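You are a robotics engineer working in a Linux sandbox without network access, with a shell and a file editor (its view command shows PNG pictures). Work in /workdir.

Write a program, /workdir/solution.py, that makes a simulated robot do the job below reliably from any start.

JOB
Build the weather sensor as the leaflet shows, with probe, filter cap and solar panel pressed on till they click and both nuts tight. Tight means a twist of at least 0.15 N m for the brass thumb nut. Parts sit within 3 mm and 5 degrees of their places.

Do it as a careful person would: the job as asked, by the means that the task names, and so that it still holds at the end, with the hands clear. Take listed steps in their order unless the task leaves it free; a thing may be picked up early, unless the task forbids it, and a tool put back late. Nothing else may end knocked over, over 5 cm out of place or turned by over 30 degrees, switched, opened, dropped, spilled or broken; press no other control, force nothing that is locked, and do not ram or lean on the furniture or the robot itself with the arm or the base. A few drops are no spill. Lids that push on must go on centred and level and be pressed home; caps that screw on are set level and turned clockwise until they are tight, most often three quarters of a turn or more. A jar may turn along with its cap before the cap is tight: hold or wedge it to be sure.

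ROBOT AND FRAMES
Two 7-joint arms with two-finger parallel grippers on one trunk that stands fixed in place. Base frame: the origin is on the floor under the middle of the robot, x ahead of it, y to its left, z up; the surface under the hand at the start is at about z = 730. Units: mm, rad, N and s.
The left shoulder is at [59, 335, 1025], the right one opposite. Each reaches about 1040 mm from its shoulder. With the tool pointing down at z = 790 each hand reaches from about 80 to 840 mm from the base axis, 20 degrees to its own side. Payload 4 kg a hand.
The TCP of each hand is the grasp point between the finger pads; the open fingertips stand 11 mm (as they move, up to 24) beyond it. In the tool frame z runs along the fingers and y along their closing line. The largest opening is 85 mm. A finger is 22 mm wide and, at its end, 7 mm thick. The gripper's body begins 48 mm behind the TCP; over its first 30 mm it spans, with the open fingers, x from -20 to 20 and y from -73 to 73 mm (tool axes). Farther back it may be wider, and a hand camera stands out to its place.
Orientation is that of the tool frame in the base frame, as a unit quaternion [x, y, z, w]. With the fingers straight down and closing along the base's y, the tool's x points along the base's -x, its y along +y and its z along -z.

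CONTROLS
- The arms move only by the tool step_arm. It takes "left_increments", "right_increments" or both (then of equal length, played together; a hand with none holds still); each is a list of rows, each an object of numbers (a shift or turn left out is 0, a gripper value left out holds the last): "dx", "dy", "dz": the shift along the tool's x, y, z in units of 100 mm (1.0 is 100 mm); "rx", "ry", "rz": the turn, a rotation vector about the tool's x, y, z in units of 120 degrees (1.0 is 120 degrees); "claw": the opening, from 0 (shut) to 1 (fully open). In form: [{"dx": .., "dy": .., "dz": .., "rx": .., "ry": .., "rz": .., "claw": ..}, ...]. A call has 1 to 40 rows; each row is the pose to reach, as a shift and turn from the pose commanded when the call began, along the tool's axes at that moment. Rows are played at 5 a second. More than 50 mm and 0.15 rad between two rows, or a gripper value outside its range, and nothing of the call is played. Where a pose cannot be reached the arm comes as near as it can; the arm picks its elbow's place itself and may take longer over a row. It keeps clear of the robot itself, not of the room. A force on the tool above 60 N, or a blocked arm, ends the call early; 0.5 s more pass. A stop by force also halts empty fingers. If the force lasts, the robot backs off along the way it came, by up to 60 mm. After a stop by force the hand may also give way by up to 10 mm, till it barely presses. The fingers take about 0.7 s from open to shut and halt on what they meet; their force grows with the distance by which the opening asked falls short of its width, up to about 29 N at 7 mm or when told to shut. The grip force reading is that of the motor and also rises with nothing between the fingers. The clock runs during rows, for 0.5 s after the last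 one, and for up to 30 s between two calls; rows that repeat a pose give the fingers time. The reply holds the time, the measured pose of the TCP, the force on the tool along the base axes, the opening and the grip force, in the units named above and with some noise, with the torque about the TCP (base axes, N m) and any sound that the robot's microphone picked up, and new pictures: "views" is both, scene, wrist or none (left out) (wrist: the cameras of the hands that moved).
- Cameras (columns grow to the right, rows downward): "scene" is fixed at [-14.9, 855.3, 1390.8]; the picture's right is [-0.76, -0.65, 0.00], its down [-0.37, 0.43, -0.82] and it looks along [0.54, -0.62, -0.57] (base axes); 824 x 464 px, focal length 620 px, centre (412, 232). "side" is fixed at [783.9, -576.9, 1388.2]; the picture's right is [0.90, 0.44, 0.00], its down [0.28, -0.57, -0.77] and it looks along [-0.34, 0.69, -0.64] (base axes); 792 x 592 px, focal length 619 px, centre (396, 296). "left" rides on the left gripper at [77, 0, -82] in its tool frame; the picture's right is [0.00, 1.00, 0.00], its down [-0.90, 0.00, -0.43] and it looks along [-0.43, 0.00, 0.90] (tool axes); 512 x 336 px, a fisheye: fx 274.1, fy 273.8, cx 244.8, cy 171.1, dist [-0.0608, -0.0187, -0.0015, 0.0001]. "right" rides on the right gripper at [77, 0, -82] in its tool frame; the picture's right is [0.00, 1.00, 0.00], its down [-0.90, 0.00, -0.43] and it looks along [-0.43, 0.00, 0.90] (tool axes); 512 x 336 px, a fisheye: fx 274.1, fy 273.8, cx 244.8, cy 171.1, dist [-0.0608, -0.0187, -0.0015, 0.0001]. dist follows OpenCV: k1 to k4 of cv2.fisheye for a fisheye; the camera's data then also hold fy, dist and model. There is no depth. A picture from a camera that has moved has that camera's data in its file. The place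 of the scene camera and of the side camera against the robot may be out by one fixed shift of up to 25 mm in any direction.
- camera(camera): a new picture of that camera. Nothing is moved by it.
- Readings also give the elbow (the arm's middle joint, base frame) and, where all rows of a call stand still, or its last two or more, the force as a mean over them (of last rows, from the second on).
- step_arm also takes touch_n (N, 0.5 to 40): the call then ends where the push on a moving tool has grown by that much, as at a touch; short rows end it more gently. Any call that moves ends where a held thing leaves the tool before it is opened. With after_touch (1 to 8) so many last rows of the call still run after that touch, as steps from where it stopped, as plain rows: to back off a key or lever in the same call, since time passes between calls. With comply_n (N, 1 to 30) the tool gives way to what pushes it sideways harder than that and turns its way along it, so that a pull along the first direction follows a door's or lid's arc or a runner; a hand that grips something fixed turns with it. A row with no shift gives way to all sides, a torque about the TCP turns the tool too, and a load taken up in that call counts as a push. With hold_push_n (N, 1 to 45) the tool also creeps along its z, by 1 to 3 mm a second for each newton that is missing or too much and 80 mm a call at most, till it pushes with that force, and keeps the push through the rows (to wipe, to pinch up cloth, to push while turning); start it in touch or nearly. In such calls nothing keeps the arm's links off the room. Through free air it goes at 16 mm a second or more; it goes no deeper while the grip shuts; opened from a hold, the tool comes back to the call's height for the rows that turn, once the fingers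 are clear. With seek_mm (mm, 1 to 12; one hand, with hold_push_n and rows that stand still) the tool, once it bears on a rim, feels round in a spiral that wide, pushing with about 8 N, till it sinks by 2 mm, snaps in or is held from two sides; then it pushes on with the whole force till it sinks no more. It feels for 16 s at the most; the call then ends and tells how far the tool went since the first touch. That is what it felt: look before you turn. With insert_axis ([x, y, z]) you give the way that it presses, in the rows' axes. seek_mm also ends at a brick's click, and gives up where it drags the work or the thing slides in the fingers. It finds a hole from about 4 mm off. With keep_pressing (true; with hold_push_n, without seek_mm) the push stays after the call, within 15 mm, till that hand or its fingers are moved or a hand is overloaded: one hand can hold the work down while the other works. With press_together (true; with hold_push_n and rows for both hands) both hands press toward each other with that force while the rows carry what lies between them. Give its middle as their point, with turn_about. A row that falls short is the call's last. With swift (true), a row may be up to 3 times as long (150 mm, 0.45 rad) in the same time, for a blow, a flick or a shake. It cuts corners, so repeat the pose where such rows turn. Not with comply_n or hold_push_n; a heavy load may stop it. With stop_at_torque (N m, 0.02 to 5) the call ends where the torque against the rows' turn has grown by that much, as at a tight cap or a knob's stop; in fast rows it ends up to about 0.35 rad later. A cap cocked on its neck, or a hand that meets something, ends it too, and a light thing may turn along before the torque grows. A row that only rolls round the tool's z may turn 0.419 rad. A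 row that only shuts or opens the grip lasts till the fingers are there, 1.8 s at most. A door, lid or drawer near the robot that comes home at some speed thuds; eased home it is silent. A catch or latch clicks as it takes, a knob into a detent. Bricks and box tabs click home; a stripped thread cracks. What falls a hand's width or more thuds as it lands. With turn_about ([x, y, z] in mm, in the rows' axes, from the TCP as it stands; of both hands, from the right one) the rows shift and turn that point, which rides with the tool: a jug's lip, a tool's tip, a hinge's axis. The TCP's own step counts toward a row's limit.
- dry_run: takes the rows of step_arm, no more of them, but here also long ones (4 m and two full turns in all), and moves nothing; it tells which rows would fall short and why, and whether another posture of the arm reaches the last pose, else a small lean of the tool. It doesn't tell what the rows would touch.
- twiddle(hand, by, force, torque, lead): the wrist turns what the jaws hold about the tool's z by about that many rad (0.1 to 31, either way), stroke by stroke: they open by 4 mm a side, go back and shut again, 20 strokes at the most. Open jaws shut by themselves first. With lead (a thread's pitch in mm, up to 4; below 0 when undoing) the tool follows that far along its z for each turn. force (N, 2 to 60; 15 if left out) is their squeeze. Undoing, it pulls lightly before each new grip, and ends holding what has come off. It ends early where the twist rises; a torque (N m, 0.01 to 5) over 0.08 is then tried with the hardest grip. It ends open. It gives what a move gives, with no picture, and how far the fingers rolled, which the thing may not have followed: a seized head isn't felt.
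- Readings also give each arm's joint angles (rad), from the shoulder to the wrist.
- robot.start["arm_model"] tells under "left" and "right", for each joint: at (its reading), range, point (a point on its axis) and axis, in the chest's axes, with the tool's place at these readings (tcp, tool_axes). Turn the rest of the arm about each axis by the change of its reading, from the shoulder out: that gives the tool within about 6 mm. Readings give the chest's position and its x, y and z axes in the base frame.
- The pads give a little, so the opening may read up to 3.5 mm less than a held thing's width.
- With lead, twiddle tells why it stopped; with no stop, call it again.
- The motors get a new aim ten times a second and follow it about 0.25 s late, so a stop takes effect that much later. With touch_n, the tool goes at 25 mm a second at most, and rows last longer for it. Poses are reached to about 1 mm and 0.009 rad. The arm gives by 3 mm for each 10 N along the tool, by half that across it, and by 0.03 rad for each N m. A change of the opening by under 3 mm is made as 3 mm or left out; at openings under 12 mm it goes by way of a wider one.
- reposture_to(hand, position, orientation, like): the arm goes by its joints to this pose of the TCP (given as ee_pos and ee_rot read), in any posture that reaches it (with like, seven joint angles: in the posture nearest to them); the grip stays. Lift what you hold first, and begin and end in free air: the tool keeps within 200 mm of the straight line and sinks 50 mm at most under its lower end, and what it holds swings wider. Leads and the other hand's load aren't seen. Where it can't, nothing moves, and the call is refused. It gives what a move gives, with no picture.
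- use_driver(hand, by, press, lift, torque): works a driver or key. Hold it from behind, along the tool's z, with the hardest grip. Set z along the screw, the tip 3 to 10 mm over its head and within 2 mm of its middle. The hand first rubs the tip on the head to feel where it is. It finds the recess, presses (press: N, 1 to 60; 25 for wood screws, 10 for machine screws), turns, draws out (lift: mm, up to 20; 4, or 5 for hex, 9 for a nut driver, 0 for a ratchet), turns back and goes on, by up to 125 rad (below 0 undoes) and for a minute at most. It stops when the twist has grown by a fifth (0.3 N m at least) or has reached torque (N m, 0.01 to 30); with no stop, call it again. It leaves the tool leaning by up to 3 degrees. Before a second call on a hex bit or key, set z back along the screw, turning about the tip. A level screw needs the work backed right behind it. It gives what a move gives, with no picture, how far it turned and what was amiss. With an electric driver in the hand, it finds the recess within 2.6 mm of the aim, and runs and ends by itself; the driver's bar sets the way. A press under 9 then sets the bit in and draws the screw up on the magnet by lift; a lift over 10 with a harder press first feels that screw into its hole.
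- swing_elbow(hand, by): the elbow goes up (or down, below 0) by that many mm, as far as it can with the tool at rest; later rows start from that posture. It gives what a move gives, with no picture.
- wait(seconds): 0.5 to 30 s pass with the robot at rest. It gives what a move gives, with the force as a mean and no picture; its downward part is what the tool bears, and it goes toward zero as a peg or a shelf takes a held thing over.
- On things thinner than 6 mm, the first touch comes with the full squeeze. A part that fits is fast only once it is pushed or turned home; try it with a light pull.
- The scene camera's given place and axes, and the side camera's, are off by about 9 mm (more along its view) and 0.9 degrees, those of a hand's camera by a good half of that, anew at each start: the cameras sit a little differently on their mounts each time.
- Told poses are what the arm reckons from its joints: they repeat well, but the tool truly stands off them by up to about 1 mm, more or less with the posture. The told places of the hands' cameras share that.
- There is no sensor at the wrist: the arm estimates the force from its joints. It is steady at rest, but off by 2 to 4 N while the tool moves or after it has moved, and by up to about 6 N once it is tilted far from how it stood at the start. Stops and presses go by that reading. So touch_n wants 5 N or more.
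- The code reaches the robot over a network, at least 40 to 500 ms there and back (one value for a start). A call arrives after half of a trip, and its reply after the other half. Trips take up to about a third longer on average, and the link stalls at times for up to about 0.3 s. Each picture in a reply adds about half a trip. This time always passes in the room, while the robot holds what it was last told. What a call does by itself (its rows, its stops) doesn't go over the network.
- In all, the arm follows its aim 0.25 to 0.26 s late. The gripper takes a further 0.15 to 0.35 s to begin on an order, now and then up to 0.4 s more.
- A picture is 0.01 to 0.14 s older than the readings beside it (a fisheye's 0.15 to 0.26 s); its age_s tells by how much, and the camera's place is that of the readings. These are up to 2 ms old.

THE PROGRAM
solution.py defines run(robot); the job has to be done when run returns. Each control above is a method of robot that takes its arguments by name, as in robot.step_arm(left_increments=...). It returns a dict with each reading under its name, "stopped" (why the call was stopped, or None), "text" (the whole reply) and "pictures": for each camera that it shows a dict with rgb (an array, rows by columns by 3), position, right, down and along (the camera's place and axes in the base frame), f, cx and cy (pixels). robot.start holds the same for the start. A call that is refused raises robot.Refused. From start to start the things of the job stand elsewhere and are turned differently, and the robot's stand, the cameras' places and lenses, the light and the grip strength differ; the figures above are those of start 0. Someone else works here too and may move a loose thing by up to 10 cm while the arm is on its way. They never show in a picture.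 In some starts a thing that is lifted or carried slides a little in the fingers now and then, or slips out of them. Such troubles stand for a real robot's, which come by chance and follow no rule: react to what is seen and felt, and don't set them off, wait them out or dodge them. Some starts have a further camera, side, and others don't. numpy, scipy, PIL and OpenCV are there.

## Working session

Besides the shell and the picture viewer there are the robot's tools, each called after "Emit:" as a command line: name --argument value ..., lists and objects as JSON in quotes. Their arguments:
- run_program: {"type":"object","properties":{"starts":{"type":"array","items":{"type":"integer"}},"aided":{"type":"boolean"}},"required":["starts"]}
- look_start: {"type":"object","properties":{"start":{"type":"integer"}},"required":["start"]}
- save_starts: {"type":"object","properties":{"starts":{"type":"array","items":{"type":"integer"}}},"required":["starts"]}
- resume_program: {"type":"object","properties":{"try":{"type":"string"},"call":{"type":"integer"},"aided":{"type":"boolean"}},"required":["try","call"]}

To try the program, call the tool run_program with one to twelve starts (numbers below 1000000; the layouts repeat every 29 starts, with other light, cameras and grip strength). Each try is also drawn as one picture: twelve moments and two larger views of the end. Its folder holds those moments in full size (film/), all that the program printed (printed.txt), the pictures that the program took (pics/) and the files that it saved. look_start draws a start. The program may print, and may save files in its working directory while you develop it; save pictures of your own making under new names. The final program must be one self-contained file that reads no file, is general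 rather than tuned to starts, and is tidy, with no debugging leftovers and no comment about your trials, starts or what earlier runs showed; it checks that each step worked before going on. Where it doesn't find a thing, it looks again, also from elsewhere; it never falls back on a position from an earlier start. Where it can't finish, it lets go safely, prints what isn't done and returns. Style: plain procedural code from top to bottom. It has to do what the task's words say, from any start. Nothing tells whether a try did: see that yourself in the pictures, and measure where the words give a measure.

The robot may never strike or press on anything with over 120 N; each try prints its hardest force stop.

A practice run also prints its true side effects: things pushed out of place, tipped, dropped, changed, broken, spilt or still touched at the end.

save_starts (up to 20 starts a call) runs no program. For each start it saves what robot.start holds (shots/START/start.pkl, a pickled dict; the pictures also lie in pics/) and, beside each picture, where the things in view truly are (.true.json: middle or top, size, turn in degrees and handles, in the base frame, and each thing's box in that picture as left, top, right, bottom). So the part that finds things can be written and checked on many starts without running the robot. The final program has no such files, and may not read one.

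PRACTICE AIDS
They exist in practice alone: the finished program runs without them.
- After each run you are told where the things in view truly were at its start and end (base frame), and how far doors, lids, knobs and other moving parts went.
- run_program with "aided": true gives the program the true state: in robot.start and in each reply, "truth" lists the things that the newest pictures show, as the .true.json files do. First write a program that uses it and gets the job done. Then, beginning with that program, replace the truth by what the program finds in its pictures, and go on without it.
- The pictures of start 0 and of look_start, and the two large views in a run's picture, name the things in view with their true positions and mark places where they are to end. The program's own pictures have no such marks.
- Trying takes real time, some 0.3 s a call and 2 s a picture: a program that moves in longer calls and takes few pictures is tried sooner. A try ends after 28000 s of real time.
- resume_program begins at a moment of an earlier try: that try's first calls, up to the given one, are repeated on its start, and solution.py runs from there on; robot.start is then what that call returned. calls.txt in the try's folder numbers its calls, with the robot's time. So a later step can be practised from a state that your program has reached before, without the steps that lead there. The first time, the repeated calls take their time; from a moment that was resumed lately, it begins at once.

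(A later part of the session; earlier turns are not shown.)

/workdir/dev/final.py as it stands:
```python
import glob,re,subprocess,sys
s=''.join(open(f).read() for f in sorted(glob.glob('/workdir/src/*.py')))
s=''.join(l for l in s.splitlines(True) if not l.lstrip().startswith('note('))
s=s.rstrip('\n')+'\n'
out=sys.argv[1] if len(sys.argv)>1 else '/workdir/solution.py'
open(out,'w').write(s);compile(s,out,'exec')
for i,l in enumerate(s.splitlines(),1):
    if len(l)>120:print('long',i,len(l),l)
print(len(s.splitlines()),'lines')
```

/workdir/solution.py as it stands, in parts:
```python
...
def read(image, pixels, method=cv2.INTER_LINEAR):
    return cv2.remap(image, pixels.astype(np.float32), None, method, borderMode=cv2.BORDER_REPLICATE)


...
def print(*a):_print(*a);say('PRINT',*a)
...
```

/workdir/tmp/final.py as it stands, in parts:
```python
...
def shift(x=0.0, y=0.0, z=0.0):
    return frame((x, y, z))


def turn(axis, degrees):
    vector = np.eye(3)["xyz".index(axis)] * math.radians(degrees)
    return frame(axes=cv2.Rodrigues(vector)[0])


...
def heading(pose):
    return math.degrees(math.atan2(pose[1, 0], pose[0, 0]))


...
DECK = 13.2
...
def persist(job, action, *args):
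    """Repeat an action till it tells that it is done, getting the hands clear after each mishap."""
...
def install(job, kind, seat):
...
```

```bash
cd /workdir && head -12 runs/030_start232/log.txt | cut -c1-120; grep -c PRINT runs/030_*/log.txt; python dev/final.py tmp/solution_032.py && cp tmp/solution_032.py solution.py && python dev/lint.py && cat >> solution.py <<'E'


def build(job):
    install(job, "roof", shift(z=32.5 - DECK))
    before = job["foot"]["pose"] @ turn("z", 22)
    persist(job, turn_back, before)
    print("left over", heading(inv(job["foot"]["pose"]) @ before), job["mishaps"])
    raise SystemError("end of the practice")
E
```

```text
stock roof:0:0.69 plate:0:0.75 plate:0:0.72 plate:6:0.62 panel:52:0.49 nut:0:0.86 nut:0:0.80 cap:0:0.69 probe:0:0.51 spa
STEP 0 probe call 40 t 86.2 real 181
  PLAN probe [446. 277. 752.] tilt 0 left seat lean 0 cost 1.5
  inspect probe 0.38 0.2 0 0 0 0 -3.6 n1
  grasp 15.5 0.5 0.1 0.2 0.2 -0.1 0
  grip 0.40 0 0.3 0.2 0 -0.4 -1.1 n2
  foot 0.56 1 0 -0.1 0 0 0 -0.1 n3
  foot 0.53 2 0 0.2 0 0 0 0.1 n4
  tap [0. 0.] False -7.8
   ! 57 step_arm t154.4 STOP stopped in row 5 (left hand): the force on the tool changed by as much as was asked; the co
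  down True 1.2 of 9
  pressed 18 0.9
runs/030_start228/log.txt:0
runs/030_start232/log.txt:0
1841 lines
unused top set()
```

Emit:
run_program --starts '[228]' --aided true

```text
start 228: the program crashed; ended at 177 s after 63 calls; force stops 0; side effects: none; picture: runs/031_start228/film.png
truly, at the start (base frame, mm): shield foot middle [563.0, 185.0, 794.0], turned -90.0 degrees; louvre plate middle [563.0, 360.0, 752.0], turned -87.0 degrees; louvre spacer middle [475.0, 238.0, 750.0], turned 172.0 degrees; louvre spacer middle [702.0, 172.0, 750.0], turned -162.0 degrees; louvre plate middle [457.0, 551.0, 750.0], turned -60.0 degrees; louvre spacer middle [467.0, -128.0, 750.0], turned 108.0 degrees; louvre spacer middle [651.0, -13.0, 750.0], turned -93.0 degrees; louvre plate middle [697.0, 530.0, 752.0], turned 168.0 degrees; louvre spacer middle [422.0, 185.0, 739.0], turned 105.0 degrees; louvre spacer middle [433.0, 124.0, 739.0], turned -106.0 degrees; shield roof middle [703.0, 85.0, 754.0], turned -93.0 degrees; humidity probe middle [420.0, 314.0, 738.0], turned -93.0 degrees; filter cap middle [416.0, 64.0, 740.0], turned 143.0 degrees; brass thumb nut middle [509.0, -145.0, 748.0], turned -124.0 degrees; brass thumb nut middle [483.0, -71.0, 748.0], turned 33.0 degrees; solar panel middle [597.0, -168.0, 752.0], turned -115.0 degrees
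truly, at the end (base frame, mm): shield foot middle [564.0, 185.0, 794.0], turned -71.0 degrees; louvre plate middle [563.0, 360.0, 752.0], turned -87.0 degrees; louvre spacer middle [475.0, 238.0, 750.0], turned 172.0 degrees; louvre spacer middle [702.0, 172.0, 750.0], turned -162.0 degrees; louvre plate middle [457.0, 551.0, 750.0], turned -60.0 degrees; louvre spacer middle [467.0, -128.0, 750.0], turned 108.0 degrees; louvre spacer middle [651.0, -13.0, 750.0], turned -93.0 degrees; louvre plate middle [697.0, 530.0, 752.0], turned 168.0 degrees; louvre spacer middle [422.0, 185.0, 739.0], turned 105.0 degrees; louvre spacer middle [433.0, 124.0, 739.0], turned -106.0 degrees; shield roof middle [564.0, 185.0, 773.0], turned -69.0 degrees; humidity probe middle [420.0, 314.0, 738.0], turned -93.0 degrees; filter cap middle [416.0, 64.0, 740.0], turned 143.0 degrees; brass thumb nut middle [509.0, -145.0, 748.0], turned -124.0 degrees; brass thumb nut middle [483.0, -71.0, 748.0], turned 33.0 degrees; solar panel middle [597.0, -168.0, 752.0], turned -115.0 degrees
left over 1.517092508908425 0
Traceback (most recent call last):
  File "solution.py", line 1832, in run
    build(job)
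    ~~~~~^^^^^
  File "solution.py", line 1849, in build
    raise SystemError("end of the practice")
SystemError: end of the practice
```

```bash
cd /workdir && cp tmp/solution_032.py solution.py && rm -rf tmp/src_032 && cp -r src tmp/src_032 && python dev/lint.py && grep -n "note(\|pickle\|truth\|practice\|< turned <" solution.py; awk 'length>120' solution.py | wc -l; tail -22 solution.py
```

```text
unused top set()
1660:    if not 15 < turned < 50 or job["mishaps"] > 2:
0


def run(robot):
    job = dict(robot=robot, start=robot.start, reply=robot.start, aim={}, mount={}, loose=[], lost={}, held=None,
               done=0, troubled=False, clicked=False)
    for hand in HANDS:
        lens = robot.start["pictures"][hand]
        left, _, right = np.linalg.svd(np.c_[lens["right"], lens["down"], lens["along"]])
        job["aim"][hand] = tool_pose(job, hand)
        job["mount"][hand] = inv(job["aim"][hand]) @ frame(lens["position"], left @ right)
    try:
        persist(job, take_stock)
        build(job)
        print("The weather sensor is built.")
    except LookupError as reason:
        print(f"Stopped, as {reason}. Not done: {', '.join(kind for kind, _ in STEPS[job['done']:])}.")
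    try:
        recover(job)
        for hand in HANDS:
            park(job, hand)
    except (RuntimeError, robot.Refused) as mishap:
        print(f"The hands are not clear: {mishap}.")
```

Emit:
run_program --starts '[237,238,239,240,241,242,243,244,245,246]'

```text
start 237: the program ran to its end; ended at 1161 s after 430 calls; force stops 0; side effects: none; picture: runs/032_start237/film.png
truly, at the start (base frame, mm): shield foot middle [563.0, 135.0, 794.0], turned -90.0 degrees; louvre plate middle [655.0, 314.0, 752.0], turned 165.0 degrees; louvre spacer middle [434.0, 91.0, 736.0], turned -90.0 degrees; louvre spacer middle [577.0, -81.0, 750.0], turned 141.0 degrees; louvre plate middle [494.0, 442.0, 752.0], turned 103.0 degrees; louvre spacer middle [464.0, -150.0, 750.0], turned 104.0 degrees; louvre spacer middle [760.0, 158.0, 750.0], turned 17.0 degrees; louvre plate middle [700.0, 470.0, 752.0], turned -169.0 degrees; louvre spacer middle [595.0, -126.0, 750.0], turned -22.0 degrees; louvre spacer middle [495.0, -127.0, 750.0], turned 77.0 degrees; shield roof middle [703.0, 35.0, 754.0], turned -93.0 degrees; humidity probe middle [509.0, 272.0, 763.0], turned 91.0 degrees; filter cap middle [450.0, 41.0, 740.0], turned -171.0 degrees; brass thumb nut middle [441.0, -98.0, 737.0], turned 158.0 degrees; brass thumb nut middle [533.0, -149.0, 748.0], turned -102.0 degrees; solar panel middle [750.0, -190.0, 752.0], turned -107.0 degrees
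truly, at the end (base frame, mm): shield foot middle [563.0, 134.0, 794.0], turned -93.0 degrees; louvre plate middle [563.0, 134.0, 771.0], turned 87.0 degrees; louvre spacer middle [561.0, 100.0, 782.0], turned -50.0 degrees; louvre spacer middle [561.0, 101.0, 803.0], turned 143.0 degrees; louvre plate middle [563.0, 135.0, 792.0], turned 88.0 degrees; louvre spacer middle [564.0, 169.0, 823.0], turned 111.0 degrees; louvre spacer middle [564.0, 168.0, 782.0], turned -13.0 degrees; louvre plate middle [563.0, 134.0, 812.0], turned 87.0 degrees; louvre spacer middle [564.0, 168.0, 803.0], turned -22.0 degrees; louvre spacer middle [561.0, 101.0, 823.0], turned 74.0 degrees; shield roof middle [563.0, 135.0, 834.0], turned -94.0 degrees; humidity probe middle [563.0, 134.0, 774.0], turned 86.0 degrees; filter cap middle [563.0, 134.0, 795.0], turned -169.0 degrees; brass thumb nut middle [561.0, 100.0, 842.0], turned -130.0 degrees; brass thumb nut middle [564.0, 168.0, 842.0], turned 38.0 degrees; solar panel middle [563.0, 135.0, 846.0], turned -94.0 degrees
The weather sensor is built.

start 238: the program ran to its end; ended at 1430 s after 502 calls; force stops 0; side effects: none; picture: runs/032_start238/film.png
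truly, at the start (base frame, mm): shield foot middle [613.0, 135.0, 794.0], turned -90.0 degrees; louvre plate middle [613.0, 310.0, 752.0], turned -87.0 degrees; louvre spacer middle [490.0, -17.0, 739.0], turned -146.0 degrees; louvre spacer middle [716.0, -64.0, 750.0], turned -91.0 degrees; louvre plate middle [579.0, 498.0, 752.0], turned -123.0 degrees; louvre spacer middle [549.0, -126.0, 750.0], turned 173.0 degrees; louvre spacer middle [738.0, 237.0, 750.0], turned -54.0 degrees; louvre plate middle [749.0, 491.0, 752.0], turned -21.0 degrees; louvre spacer middle [586.0, -24.0, 750.0], turned 115.0 degrees; louvre spacer middle [500.0, 81.0, 739.0], turned -13.0 degrees; shield roof middle [753.0, 35.0, 754.0], turned -93.0 degrees; humidity probe middle [485.0, 316.0, 738.0], turned -90.0 degrees; filter cap middle [529.0, 176.0, 751.0], turned 21.0 degrees; brass thumb nut middle [494.0, -75.0, 737.0], turned -45.0 degrees; brass thumb nut middle [629.0, -103.0, 748.0], turned -114.0 degrees; solar panel middle [792.0, -172.0, 752.0], turned 51.0 degrees
truly, at the end (base frame, mm): shield foot middle [614.0, 135.0, 794.0], turned -91.0 degrees; louvre plate middle [615.0, 135.0, 771.0], turned -91.0 degrees; louvre spacer middle [615.0, 169.0, 803.0], turned -148.0 degrees; louvre spacer middle [613.0, 101.0, 823.0], turned -94.0 degrees; louvre plate middle [614.0, 135.0, 792.0], turned -90.0 degrees; louvre spacer middle [614.0, 170.0, 823.0], turned -178.0 degrees; louvre spacer middle [614.0, 101.0, 803.0], turned -52.0 degrees; louvre plate middle [615.0, 135.0, 812.0], turned -91.0 degrees; louvre spacer middle [615.0, 170.0, 782.0], turned 108.0 degrees; louvre spacer middle [614.0, 101.0, 782.0], turned -13.0 degrees; shield roof middle [614.0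, 136.0, 834.0], turned -91.0 degrees; humidity probe middle [614.0, 135.0, 774.0], turned 89.0 degrees; filter cap middle [614.0, 135.0, 795.0], turned 17.0 degrees; brass thumb nut middle [615.0, 169.0, 842.0], turned 1.0 degrees; brass thumb nut middle [614.0, 101.0, 842.0], turned -21.0 degrees; solar panel middle [614.0, 136.0, 846.0], turned 89.0 degrees
Trying again: the probe is not where it was.
Trying again: the probe is not where it was.
The weather sensor is built.

start 239: the program ran to its end; ended at 1231 s after 439 calls; force stops 0; side effects: none; picture: runs/032_start239/film.png
truly, at the start (base frame, mm): shield foot middle [613.0, 185.0, 794.0], turned -90.0 degrees; louvre plate middle [613.0, 360.0, 752.0], turned -87.0 degrees; louvre spacer middle [480.0, 135.0, 739.0], turned 89.0 degrees; louvre spacer middle [696.0, 178.0, 750.0], turned 114.0 degrees; louvre plate middle [554.0, 587.0, 750.0], turned -102.0 degrees; louvre spacer middle [551.0, -100.0, 750.0], turned -139.0 degrees; louvre spacer middle [707.0, 246.0, 750.0], turned 52.0 degrees; louvre plate middle [753.0, 435.0, 752.0], turned -85.0 degrees; louvre spacer middle [549.0, 69.0, 750.0], turned 92.0 degrees; louvre spacer middle [521.0, 132.0, 750.0], turned -166.0 degrees; shield roof middle [753.0, 85.0, 754.0], turned -93.0 degrees; humidity probe middle [481.0, 374.0, 752.0], turned 1.0 degrees; filter cap middle [483.0, 176.0, 740.0], turned -100.0 degrees; brass thumb nut middle [484.0, 37.0, 737.0], turned -16.0 degrees; brass thumb nut middle [603.0, -150.0, 748.0], turned -155.0 degrees; solar panel middle [801.0, -136.0, 752.0], turned -161.0 degrees
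truly, at the end (base frame, mm): shield foot middle [610.0, 188.0, 794.0], turned -94.0 degrees; louvre plate middle [611.0, 188.0, 771.0], turned -95.0 degrees; louvre spacer middle [607.0, 154.0, 823.0], turned 91.0 degrees; louvre spacer middle [608.0, 154.0, 782.0], turned 73.0 degrees; louvre plate middle [610.0, 187.0, 812.0], turned -94.0 degrees; louvre spacer middle [613.0, 223.0, 823.0], turned -142.0 degrees; louvre spacer middle [607.0, 154.0, 803.0], turned 51.0 degrees; louvre plate middle [610.0, 188.0, 792.0], turned -94.0 degrees; louvre spacer middle [613.0, 222.0, 803.0], turned 92.0 degrees; louvre spacer middle [613.0, 222.0, 782.0], turned 166.0 degrees; shield roof middle [610.0, 189.0, 834.0], turned -95.0 degrees; humidity probe middle [610.0, 188.0, 774.0], turned -95.0 degrees; filter cap middle [610.0, 188.0, 795.0], turned -102.0 degrees; brass thumb nut middle [607.0, 154.0, 842.0], turned 4.0 degrees; brass thumb nut middle [613.0, 222.0, 842.0], turned -31.0 degrees; solar panel middle [610.0, 189.0, 846.0], turned -95.0 degrees
Trying again: a move was stopped: stopped in row 3 (left hand): the held thing left the tool; the commanded pose is now the measured one.
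The weather sensor is built.

start 240: the program ran to its end; ended at 1191 s after 445 calls; force stops 0; side effects: none; picture: runs/032_start240/film.png
truly, at the start (base frame, mm): shield foot middle [563.0, 85.0, 794.0], turned -90.0 degrees; louvre plate middle [563.0, 260.0, 752.0], turned -87.0 degrees; louvre spacer middle [505.0, -215.0, 750.0], turned 7.0 degrees; louvre spacer middle [710.0, 173.0, 750.0], turned -69.0 degrees; louvre plate middle [563.0, 435.0, 752.0], turned 88.0 degrees; louvre spacer middle [503.0, -4.0, 750.0], turned -93.0 degrees; louvre spacer middle [650.0, 136.0, 750.0], turned 147.0 degrees; louvre plate middle [706.0, 408.0, 752.0], turned -179.0 degrees; louvre spacer middle [507.0, -84.0, 750.0], turned -127.0 degrees; louvre spacer middle [538.0, -221.0, 750.0], turned 109.0 degrees; shield roof middle [711.0, -56.0, 754.0], turned -81.0 degrees; humidity probe middle [483.0, 215.0, 763.0], turned -6.0 degrees; filter cap middle [446.0, 146.0, 740.0], turned -168.0 degrees; brass thumb nut middle [509.0, -177.0, 748.0], turned 159.0 degrees; brass thumb nut middle [445.0, -202.0, 737.0], turned -74.0 degrees; solar panel middle [797.0, -188.0, 747.0], turned 123.0 degrees
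truly, at the end (base frame, mm): shield foot middle [560.0, 88.0, 794.0], turned -94.0 degrees; louvre plate middle [560.0, 88.0, 771.0], turned -94.0 degrees; louvre spacer middle [558.0, 54.0, 823.0], turned 5.0 degrees; louvre spacer middle [558.0, 55.0, 803.0], turned -70.0 degrees; louvre plate middle [561.0, 88.0, 792.0], turned 86.0 degrees; louvre spacer middle [562.0, 122.0, 782.0], turned -103.0 degrees; louvre spacer middle [558.0, 54.0, 782.0], turned 131.0 degrees; louvre plate middle [561.0, 88.0, 812.0], turned 86.0 degrees; louvre spacer middle [562.0, 122.0, 803.0], turned -136.0 degrees; louvre spacer middle [563.0, 123.0, 823.0], turned 109.0 degrees; shield roof middle [561.0, 88.0, 834.0], turned -94.0 degrees; humidity probe middle [560.0, 88.0, 774.0], turned -94.0 degrees; filter cap middle [560.0, 88.0, 795.0], turned -174.0 degrees; brass thumb nut middle [558.0, 55.0, 842.0], turned -122.0 degrees; brass thumb nut middle [563.0, 122.0, 842.0], turned -33.0 degrees; solar panel middle [561.0, 88.0, 846.0], turned 86.0 degrees
The weather sensor is built.

start 241: the program ran to its end; ended at 1627 s after 530 calls; force stops 0; side effects: none; picture: runs/032_start241/film.png
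truly, at the start (base frame, mm): shield foot middle [613.0, 85.0, 794.0], turned -90.0 degrees; louvre plate middle [613.0, 260.0, 752.0], turned -87.0 degrees; louvre spacer middle [554.0, -49.0, 750.0], turned 119.0 degrees; louvre spacer middle [819.0, 147.0, 750.0], turned 83.0 degrees; louvre plate middle [495.0, 425.0, 751.0], turned -122.0 degrees; louvre spacer middle [485.0, -67.0, 739.0], turned 80.0 degrees; louvre spacer middle [740.0, -83.0, 750.0], turned -8.0 degrees; louvre plate middle [753.0, 335.0, 752.0], turned -85.0 degrees; louvre spacer middle [530.0, -209.0, 750.0], turned 123.0 degrees; louvre spacer middle [607.0, -217.0, 750.0], turned -72.0 degrees; shield roof middle [751.0, 11.0, 754.0], turned -93.0 degrees; humidity probe middle [467.0, 230.0, 752.0], turned 58.0 degrees; filter cap middle [531.0, 71.0, 751.0], turned 88.0 degrees; brass thumb nut middle [573.0, -155.0, 748.0], turned -46.0 degrees; brass thumb nut middle [522.0, -128.0, 748.0], turned 10.0 degrees; solar panel middle [679.0, -251.0, 752.0], turned 15.0 degrees
truly, at the end (base frame, mm): shield foot middle [611.0, 88.0, 794.0], turned -104.0 degrees; louvre plate middle [611.0, 88.0, 771.0], turned -104.0 degrees; louvre spacer middle [602.0, 54.0, 782.0], turned 12.0 degrees; louvre spacer middle [619.0, 120.0, 803.0], turned 72.0 degrees; louvre plate middle [610.0, 87.0, 812.0], turned -104.0 degrees; louvre spacer middle [619.0, 120.0, 782.0], turned 30.0 degrees; louvre spacer middle [602.0, 54.0, 803.0], turned -19.0 degrees; louvre plate middle [611.0, 87.0, 792.0], turned -104.0 degrees; louvre spacer middle [619.0, 120.0, 823.0], turned 105.0 degrees; louvre spacer middle [602.0, 54.0, 823.0], turned -85.0 degrees; shield roof middle [611.0, 88.0, 834.0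], turned -105.0 degrees; humidity probe middle [611.0, 88.0, 774.0], turned 76.0 degrees; filter cap middle [611.0, 88.0, 795.0], turned 76.0 degrees; brass thumb nut middle [619.0, 121.0, 842.0], turned 64.0 degrees; brass thumb nut middle [602.0, 55.0, 842.0], turned 103.0 degrees; solar panel middle [611.0, 88.0, 846.0], turned 75.0 degrees
Trying again: a move was stopped: stopped (left hand): the held thing left the tool; the commanded pose is now the measured one.
Trying again: the foot is not where it was.
The weather sensor is built.

start 242: the program ran to its end; ended at 318 s after 178 calls; force stops 0; side effects: weather filter is still touched; picture: runs/032_start242/film.png
truly, at the start (base frame, mm): shield foot middle [563.0, 85.0, 794.0], turned -90.0 degrees; louvre plate middle [563.0, 260.0, 752.0], turned -87.0 degrees; louvre spacer middle [499.0, -160.0, 750.0], turned -34.0 degrees; louvre spacer middle [753.0, -139.0, 750.0], turned 27.0 degrees; louvre plate middle [474.0, 474.0, 749.0], turned 56.0 degrees; louvre spacer middle [437.0, -24.0, 739.0], turned -6.0 degrees; louvre spacer middle [740.0, 124.0, 750.0], turned 51.0 degrees; louvre plate middle [709.0, 376.0, 752.0], turned 70.0 degrees; louvre spacer middle [425.0, 124.0, 739.0], turned -15.0 degrees; louvre spacer middle [558.0, -233.0, 750.0], turned -4.0 degrees; shield roof middle [701.0, -50.0, 754.0], turned 91.0 degrees; humidity probe middle [443.0, 175.0, 752.0], turned 10.0 degrees; filter cap middle [446.0, -206.0, 738.0], turned 88.0 degrees; brass thumb nut middle [520.0, -222.0, 748.0], turned 64.0 degrees; brass thumb nut middle [500.0, -123.0, 748.0], turned 176.0 degrees; solar panel middle [734.0, -210.0, 752.0], turned -91.0 degrees
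truly, at the end (base frame, mm): shield foot middle [563.0, 85.0, 794.0], turned -90.0 degrees; louvre plate middle [563.0, 260.0, 752.0], turned -87.0 degrees; louvre spacer middle [499.0, -160.0, 750.0], turned -34.0 degrees; louvre spacer middle [753.0, -139.0, 750.0], turned 27.0 degrees; louvre plate middle [474.0, 474.0, 749.0], turned 56.0 degrees; louvre spacer middle [437.0, -24.0, 739.0], turned -6.0 degrees; louvre spacer middle [740.0, 124.0, 750.0], turned 51.0 degrees; louvre plate middle [709.0, 376.0, 752.0], turned 70.0 degrees; louvre spacer middle [425.0, 124.0, 739.0], turned -15.0 degrees; louvre spacer middle [558.0, -233.0, 750.0], turned -4.0 degrees; shield roof middle [701.0, -50.0, 754.0], turned 91.0 degrees; humidity probe middle [563.0, 85.0, 774.0], turned -90.0 degrees; filter cap middle [570.0, -102.0, 928.0], turned 92.0 degrees; brass thumb nut middle [520.0, -222.0, 748.0], turned 64.0 degrees; brass thumb nut middle [500.0, -123.0, 748.0], turned 176.0 degrees; solar panel middle [734.0, -210.0, 752.0], turned -91.0 degrees
Trying again: row 1 steps farther than a row can; nothing moved.
Trying again: row 1 steps farther than a row can; nothing moved.
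Trying again: row 1 steps farther than a row can; nothing moved.
Trying again: row 1 steps farther than a row can; nothing moved.
Trying again: row 1 steps farther than a row can; nothing moved.
Trying again: row 1 steps farther than a row can; nothing moved.
Trying again: row 1 steps farther than a row can; nothing moved.
Trying again: row 1 steps farther than a row can; nothing moved.
Trying again: row 1 steps farther than a row can; nothing moved.
Stopped, as too much went wrong. Not done: cap, plate, spacer, spacer, plate, spacer, spacer, plate, spacer, spacer, roof, nut, nut, panel.
The hands are not clear: row 1 steps farther than a row can; nothing moved.

start 243: the program ran to its end; ended at 1206 s after 453 calls; force stops 0; side effects: none; picture: runs/032_start243/film.png
truly, at the start (base frame, mm): shield foot middle [608.0, 227.0, 794.0], turned 1.0 degrees; louvre plate middle [563.0, 360.0, 752.0], turned -87.0 degrees; louvre spacer middle [526.0, 74.0, 750.0], turned -30.0 degrees; louvre spacer middle [740.0, 214.0, 750.0], turned 167.0 degrees; louvre plate middle [518.0, 545.0, 752.0], turned -147.0 degrees; louvre spacer middle [562.0, -78.0, 750.0], turned 3.0 degrees; louvre spacer middle [698.0, -28.0, 750.0], turned -171.0 degrees; louvre plate middle [703.0, 435.0, 752.0], turned -85.0 degrees; louvre spacer middle [442.0, 97.0, 736.0], turned -87.0 degrees; louvre spacer middle [504.0, -127.0, 750.0], turned -114.0 degrees; shield roof middle [703.0, 85.0, 754.0], turned -93.0 degrees; humidity probe middle [423.0, 283.0, 752.0], turned -147.0 degrees; filter cap middle [437.0, -78.0, 738.0], turned 88.0 degrees; brass thumb nut middle [429.0, 18.0, 737.0], turned -50.0 degrees; brass thumb nut middle [473.0, 7.0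, 748.0], turned -105.0 degrees; solar panel middle [637.0, -180.0, 752.0], turned -64.0 degrees
truly, at the end (base frame, mm): shield foot middle [609.0, 229.0, 794.0], turned 1.0 degrees; louvre plate middle [609.0, 228.0, 771.0], turned 1.0 degrees; louvre spacer middle [642.0, 228.0, 782.0], turned -24.0 degrees; louvre spacer middle [575.0, 228.0, 782.0], turned 166.0 degrees; louvre plate middle [609.0, 229.0, 812.0], turned -179.0 degrees; louvre spacer middle [574.0, 228.0, 823.0], turned 5.0 degrees; louvre spacer middle [643.0, 229.0, 803.0], turned -169.0 degrees; louvre plate middle [609.0, 228.0, 792.0], turned 1.0 degrees; louvre spacer middle [575.0, 228.0, 803.0], turned -121.0 degrees; louvre spacer middle [643.0, 229.0, 823.0], turned -115.0 degrees; shield roof middle [609.0, 229.0, 834.0], turned 0.0 degrees; humidity probe middle [609.0, 229.0, 774.0], turned 180.0 degrees; filter cap middle [609.0, 229.0, 795.0], turned 120.0 degrees; brass thumb nut middle [643.0, 229.0, 842.0], turned 100.0 degrees; brass thumb nut middle [575.0, 228.0, 842.0], turned -19.0 degrees; solar panel middle [609.0, 229.0, 846.0], turned 0.0 degrees
The weather sensor is built.

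start 244: the program ran to its end; ended at 1539 s after 548 calls; force stops 0; side effects: none; picture: runs/032_start244/film.png
truly, at the start (base frame, mm): shield foot middle [663.0, 235.0, 794.0], turned -90.0 degrees; louvre plate middle [664.0, 410.0, 752.0], turned -87.0 degrees; louvre spacer middle [579.0, 297.0, 750.0], turned -111.0 degrees; louvre spacer middle [763.0, 235.0, 750.0], turned 157.0 degrees; louvre plate middle [613.0, 645.0, 750.0], turned 135.0 degrees; louvre spacer middle [681.0, -19.0, 750.0], turned -56.0 degrees; louvre spacer middle [729.0, 47.0, 750.0], turned 86.0 degrees; louvre plate middle [805.0, 594.0, 752.0], turned 86.0 degrees; louvre spacer middle [573.0, 7.0, 750.0], turned -125.0 degrees; louvre spacer middle [678.0, -82.0, 750.0], turned 85.0 degrees; shield roof middle [804.0, 135.0, 754.0], turned -93.0 degrees; humidity probe middle [541.0, 426.0, 752.0], turned -177.0 degrees; filter cap middle [508.0, 301.0, 740.0], turned 37.0 degrees; brass thumb nut middle [550.0, -38.0, 739.0], turned 58.0 degrees; brass thumb nut middle [547.0, 170.0, 738.0], turned -18.0 degrees; solar panel middle [759.0, -39.0, 752.0], turned -13.0 degrees
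truly, at the end (base frame, mm): shield foot middle [664.0, 236.0, 794.0], turned -97.0 degrees; louvre plate middle [664.0, 237.0, 771.0], turned -97.0 degrees; louvre spacer middle [669.0, 270.0, 782.0], turned -126.0 degrees; louvre spacer middle [660.0, 202.0, 782.0], turned 146.0 degrees; louvre plate middle [664.0, 236.0, 812.0], turned 83.0 degrees; louvre spacer middle [660.0, 203.0, 823.0], turned -59.0 degrees; louvre spacer middle [660.0, 202.0, 803.0], turned 80.0 degrees; louvre plate middle [664.0, 236.0, 792.0], turned 83.0 degrees; louvre spacer middle [668.0, 270.0, 803.0], turned -128.0 degrees; louvre spacer middle [668.0, 270.0, 823.0], turned 86.0 degrees; shield roof middle [664.0, 237.0, 834.0], turned -98.0 degrees; humidity probe middle [664.0, 236.0, 774.0], turned 84.0 degrees; filter cap middle [664.0, 236.0, 795.0], turned 29.0 degrees; brass thumb nut middle [668.0, 270.0, 842.0], turned -48.0 degrees; brass thumb nut middle [660.0, 202.0, 842.0], turned 107.0 degrees; solar panel middle [664.0, 237.0, 846.0], turned 83.0 degrees
Trying again: a move was stopped: stopped in row 3 (left hand): the held thing left the tool; the commanded pose is now the measured one.
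Trying again: a move was stopped: stopped (left hand): the held thing left the tool; the commanded pose is now the measured one.
Trying again: the nut sits askew between the fingers.
Trying again: the foot is not where it was.
The weather sensor is built.

start 245: the program ran to its end; ended at 1133 s after 416 calls; force stops 0; side effects: none; picture: runs/032_start245/film.png
truly, at the start (base frame, mm): shield foot middle [563.0, 185.0, 794.0], turned -90.0 degrees; louvre plate middle [571.0, 386.0, 752.0], turned -176.0 degrees; louvre spacer middle [578.0, -75.0, 750.0], turned -40.0 degrees; louvre spacer middle [575.0, 63.0, 750.0], turned 44.0 degrees; louvre plate middle [528.0, 569.0, 752.0], turned -145.0 degrees; louvre spacer middle [532.0, 30.0, 750.0], turned 149.0 degrees; louvre spacer middle [719.0, 246.0, 750.0], turned -55.0 degrees; louvre plate middle [680.0, 526.0, 752.0], turned 0.0 degrees; louvre spacer middle [542.0, -22.0, 750.0], turned 30.0 degrees; louvre spacer middle [492.0, -130.0, 750.0], turned 131.0 degrees; shield roof middle [703.0, 85.0, 754.0], turned -93.0 degrees; humidity probe middle [476.0, 284.0, 763.0], turned -65.0 degrees; filter cap middle [413.0, 182.0, 740.0], turned -160.0 degrees; brass thumb nut middle [449.0, 5.0, 739.0], turned -160.0 degrees; brass thumb nut middle [467.0, 128.0, 748.0], turned -91.0 degrees; solar panel middle [707.0, -161.0, 752.0], turned 42.0 degrees
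truly, at the end (base frame, mm): shield foot middle [563.0, 186.0, 794.0], turned -94.0 degrees; louvre plate middle [563.0, 185.0, 771.0], turned 86.0 degrees; louvre spacer middle [560.0, 152.0, 823.0], turned -34.0 degrees; louvre spacer middle [561.0, 151.0, 782.0], turned 32.0 degrees; louvre plate middle [562.0, 186.0, 812.0], turned -93.0 degrees; louvre spacer middle [565.0, 219.0, 782.0], turned 145.0 degrees; louvre spacer middle [561.0, 151.0, 803.0], turned -54.0 degrees; louvre plate middle [563.0, 185.0, 792.0], turned -94.0 degrees; louvre spacer middle [565.0, 220.0, 803.0], turned 35.0 degrees; louvre spacer middle [565.0, 219.0, 823.0], turned 138.0 degrees; shield roof middle [563.0, 186.0, 834.0], turned -94.0 degrees; humidity probe middle [563.0, 186.0, 774.0], turned -94.0 degrees; filter cap middle [563.0, 186.0, 795.0], turned -164.0 degrees; brass thumb nut middle [565.0, 220.0, 842.0], turned -111.0 degrees; brass thumb nut middle [560.0, 152.0, 842.0], turned -94.0 degrees; solar panel middle [563.0, 186.0, 846.0], turned 86.0 degrees
Trying again: the fingers shut to 0 mm on the spacer.
The weather sensor is built.

start 246: the program ran to its end; ended at 2393 s after 710 calls; force stops 0; side effects: none; picture: runs/032_start246/film.png
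truly, at the start (base frame, mm): shield foot middle [567.0, 220.0, 794.0], turned 89.0 degrees; louvre plate middle [563.0, 360.0, 752.0], turned -87.0 degrees; louvre spacer middle [412.0, 132.0, 739.0], turned -29.0 degrees; louvre spacer middle [664.0, 311.0, 750.0], turned -160.0 degrees; louvre plate middle [477.0, 578.0, 748.0], turned 32.0 degrees; louvre spacer middle [443.0, -69.0, 739.0], turned -4.0 degrees; louvre spacer middle [678.0, 270.0, 750.0], turned 157.0 degrees; louvre plate middle [650.0, 570.0, 752.0], turned -17.0 degrees; louvre spacer middle [599.0, -72.0, 750.0], turned 174.0 degrees; louvre spacer middle [562.0, 52.0, 750.0], turned -81.0 degrees; shield roof middle [703.0, 85.0, 754.0], turned -93.0 degrees; humidity probe middle [462.0, 375.0, 763.0], turned -15.0 degrees; filter cap middle [432.0, 70.0, 740.0], turned 131.0 degrees; brass thumb nut middle [460.0, 155.0, 748.0], turned -35.0 degrees; brass thumb nut middle [552.0, 16.0, 748.0], turned 148.0 degrees; solar panel middle [751.0, -73.0, 752.0], turned 164.0 degrees
truly, at the end (base frame, mm): shield foot middle [568.0, 219.0, 794.0], turned 88.0 degrees; louvre plate middle [568.0, 219.0, 771.0], turned -92.0 degrees; louvre spacer middle [570.0, 252.0, 803.0], turned -30.0 degrees; louvre spacer middle [569.0, 253.0, 782.0], turned -155.0 degrees; louvre plate middle [568.0, 219.0, 812.0], turned 88.0 degrees; louvre spacer middle [570.0, 253.0, 823.0], turned -7.0 degrees; louvre spacer middle [567.0, 185.0, 782.0], turned 157.0 degrees; louvre plate middle [568.0, 219.0, 792.0], turned -92.0 degrees; louvre spacer middle [567.0, 185.0, 823.0], turned 173.0 degrees; louvre spacer middle [567.0, 185.0, 803.0], turned -80.0 degrees; shield roof middle [569.0, 220.0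, 834.0], turned -93.0 degrees; humidity probe middle [568.0, 219.0, 774.0], turned 87.0 degrees; filter cap middle [568.0, 219.0, 795.0], turned 133.0 degrees; brass thumb nut middle [567.0, 185.0, 842.0], turned 26.0 degrees; brass thumb nut middle [570.0, 253.0, 842.0], turned -71.0 degrees; solar panel middle [569.0, 220.0, 846.0], turned -93.0 degrees
Trying again: the probe is not where it was.
Trying again: the fingers shut to 0 mm on the probe.
Trying again: the probe is not where it was.
Trying again: a move was stopped: stopped (left hand): the held thing left the tool; the commanded pose is now the measured one.
Trying again: a move was stopped: stopped in row 1 (left hand): the held thing left the tool; the commanded pose is now the measured one.
Trying again: a move was stopped: stopped (left hand): the held thing left the tool; the commanded pose is now the measured one.
Trying again: a move was stopped: stopped in row 3 (left hand): the held thing left the tool; the commanded pose is now the measured one.
The weather sensor is built.
```

```bash
cd /workdir && cmp solution.py tmp/solution_032.py && echo "identical to last run version" && python3 -c "import ast;ast.parse(open('solution.py').read());print('parses')" && wc -l solution.py && grep -nE "open\(|np\.load|pickle|truth" solution.py | head
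```

```text
identical to last run version
parses
1841 solution.py
```

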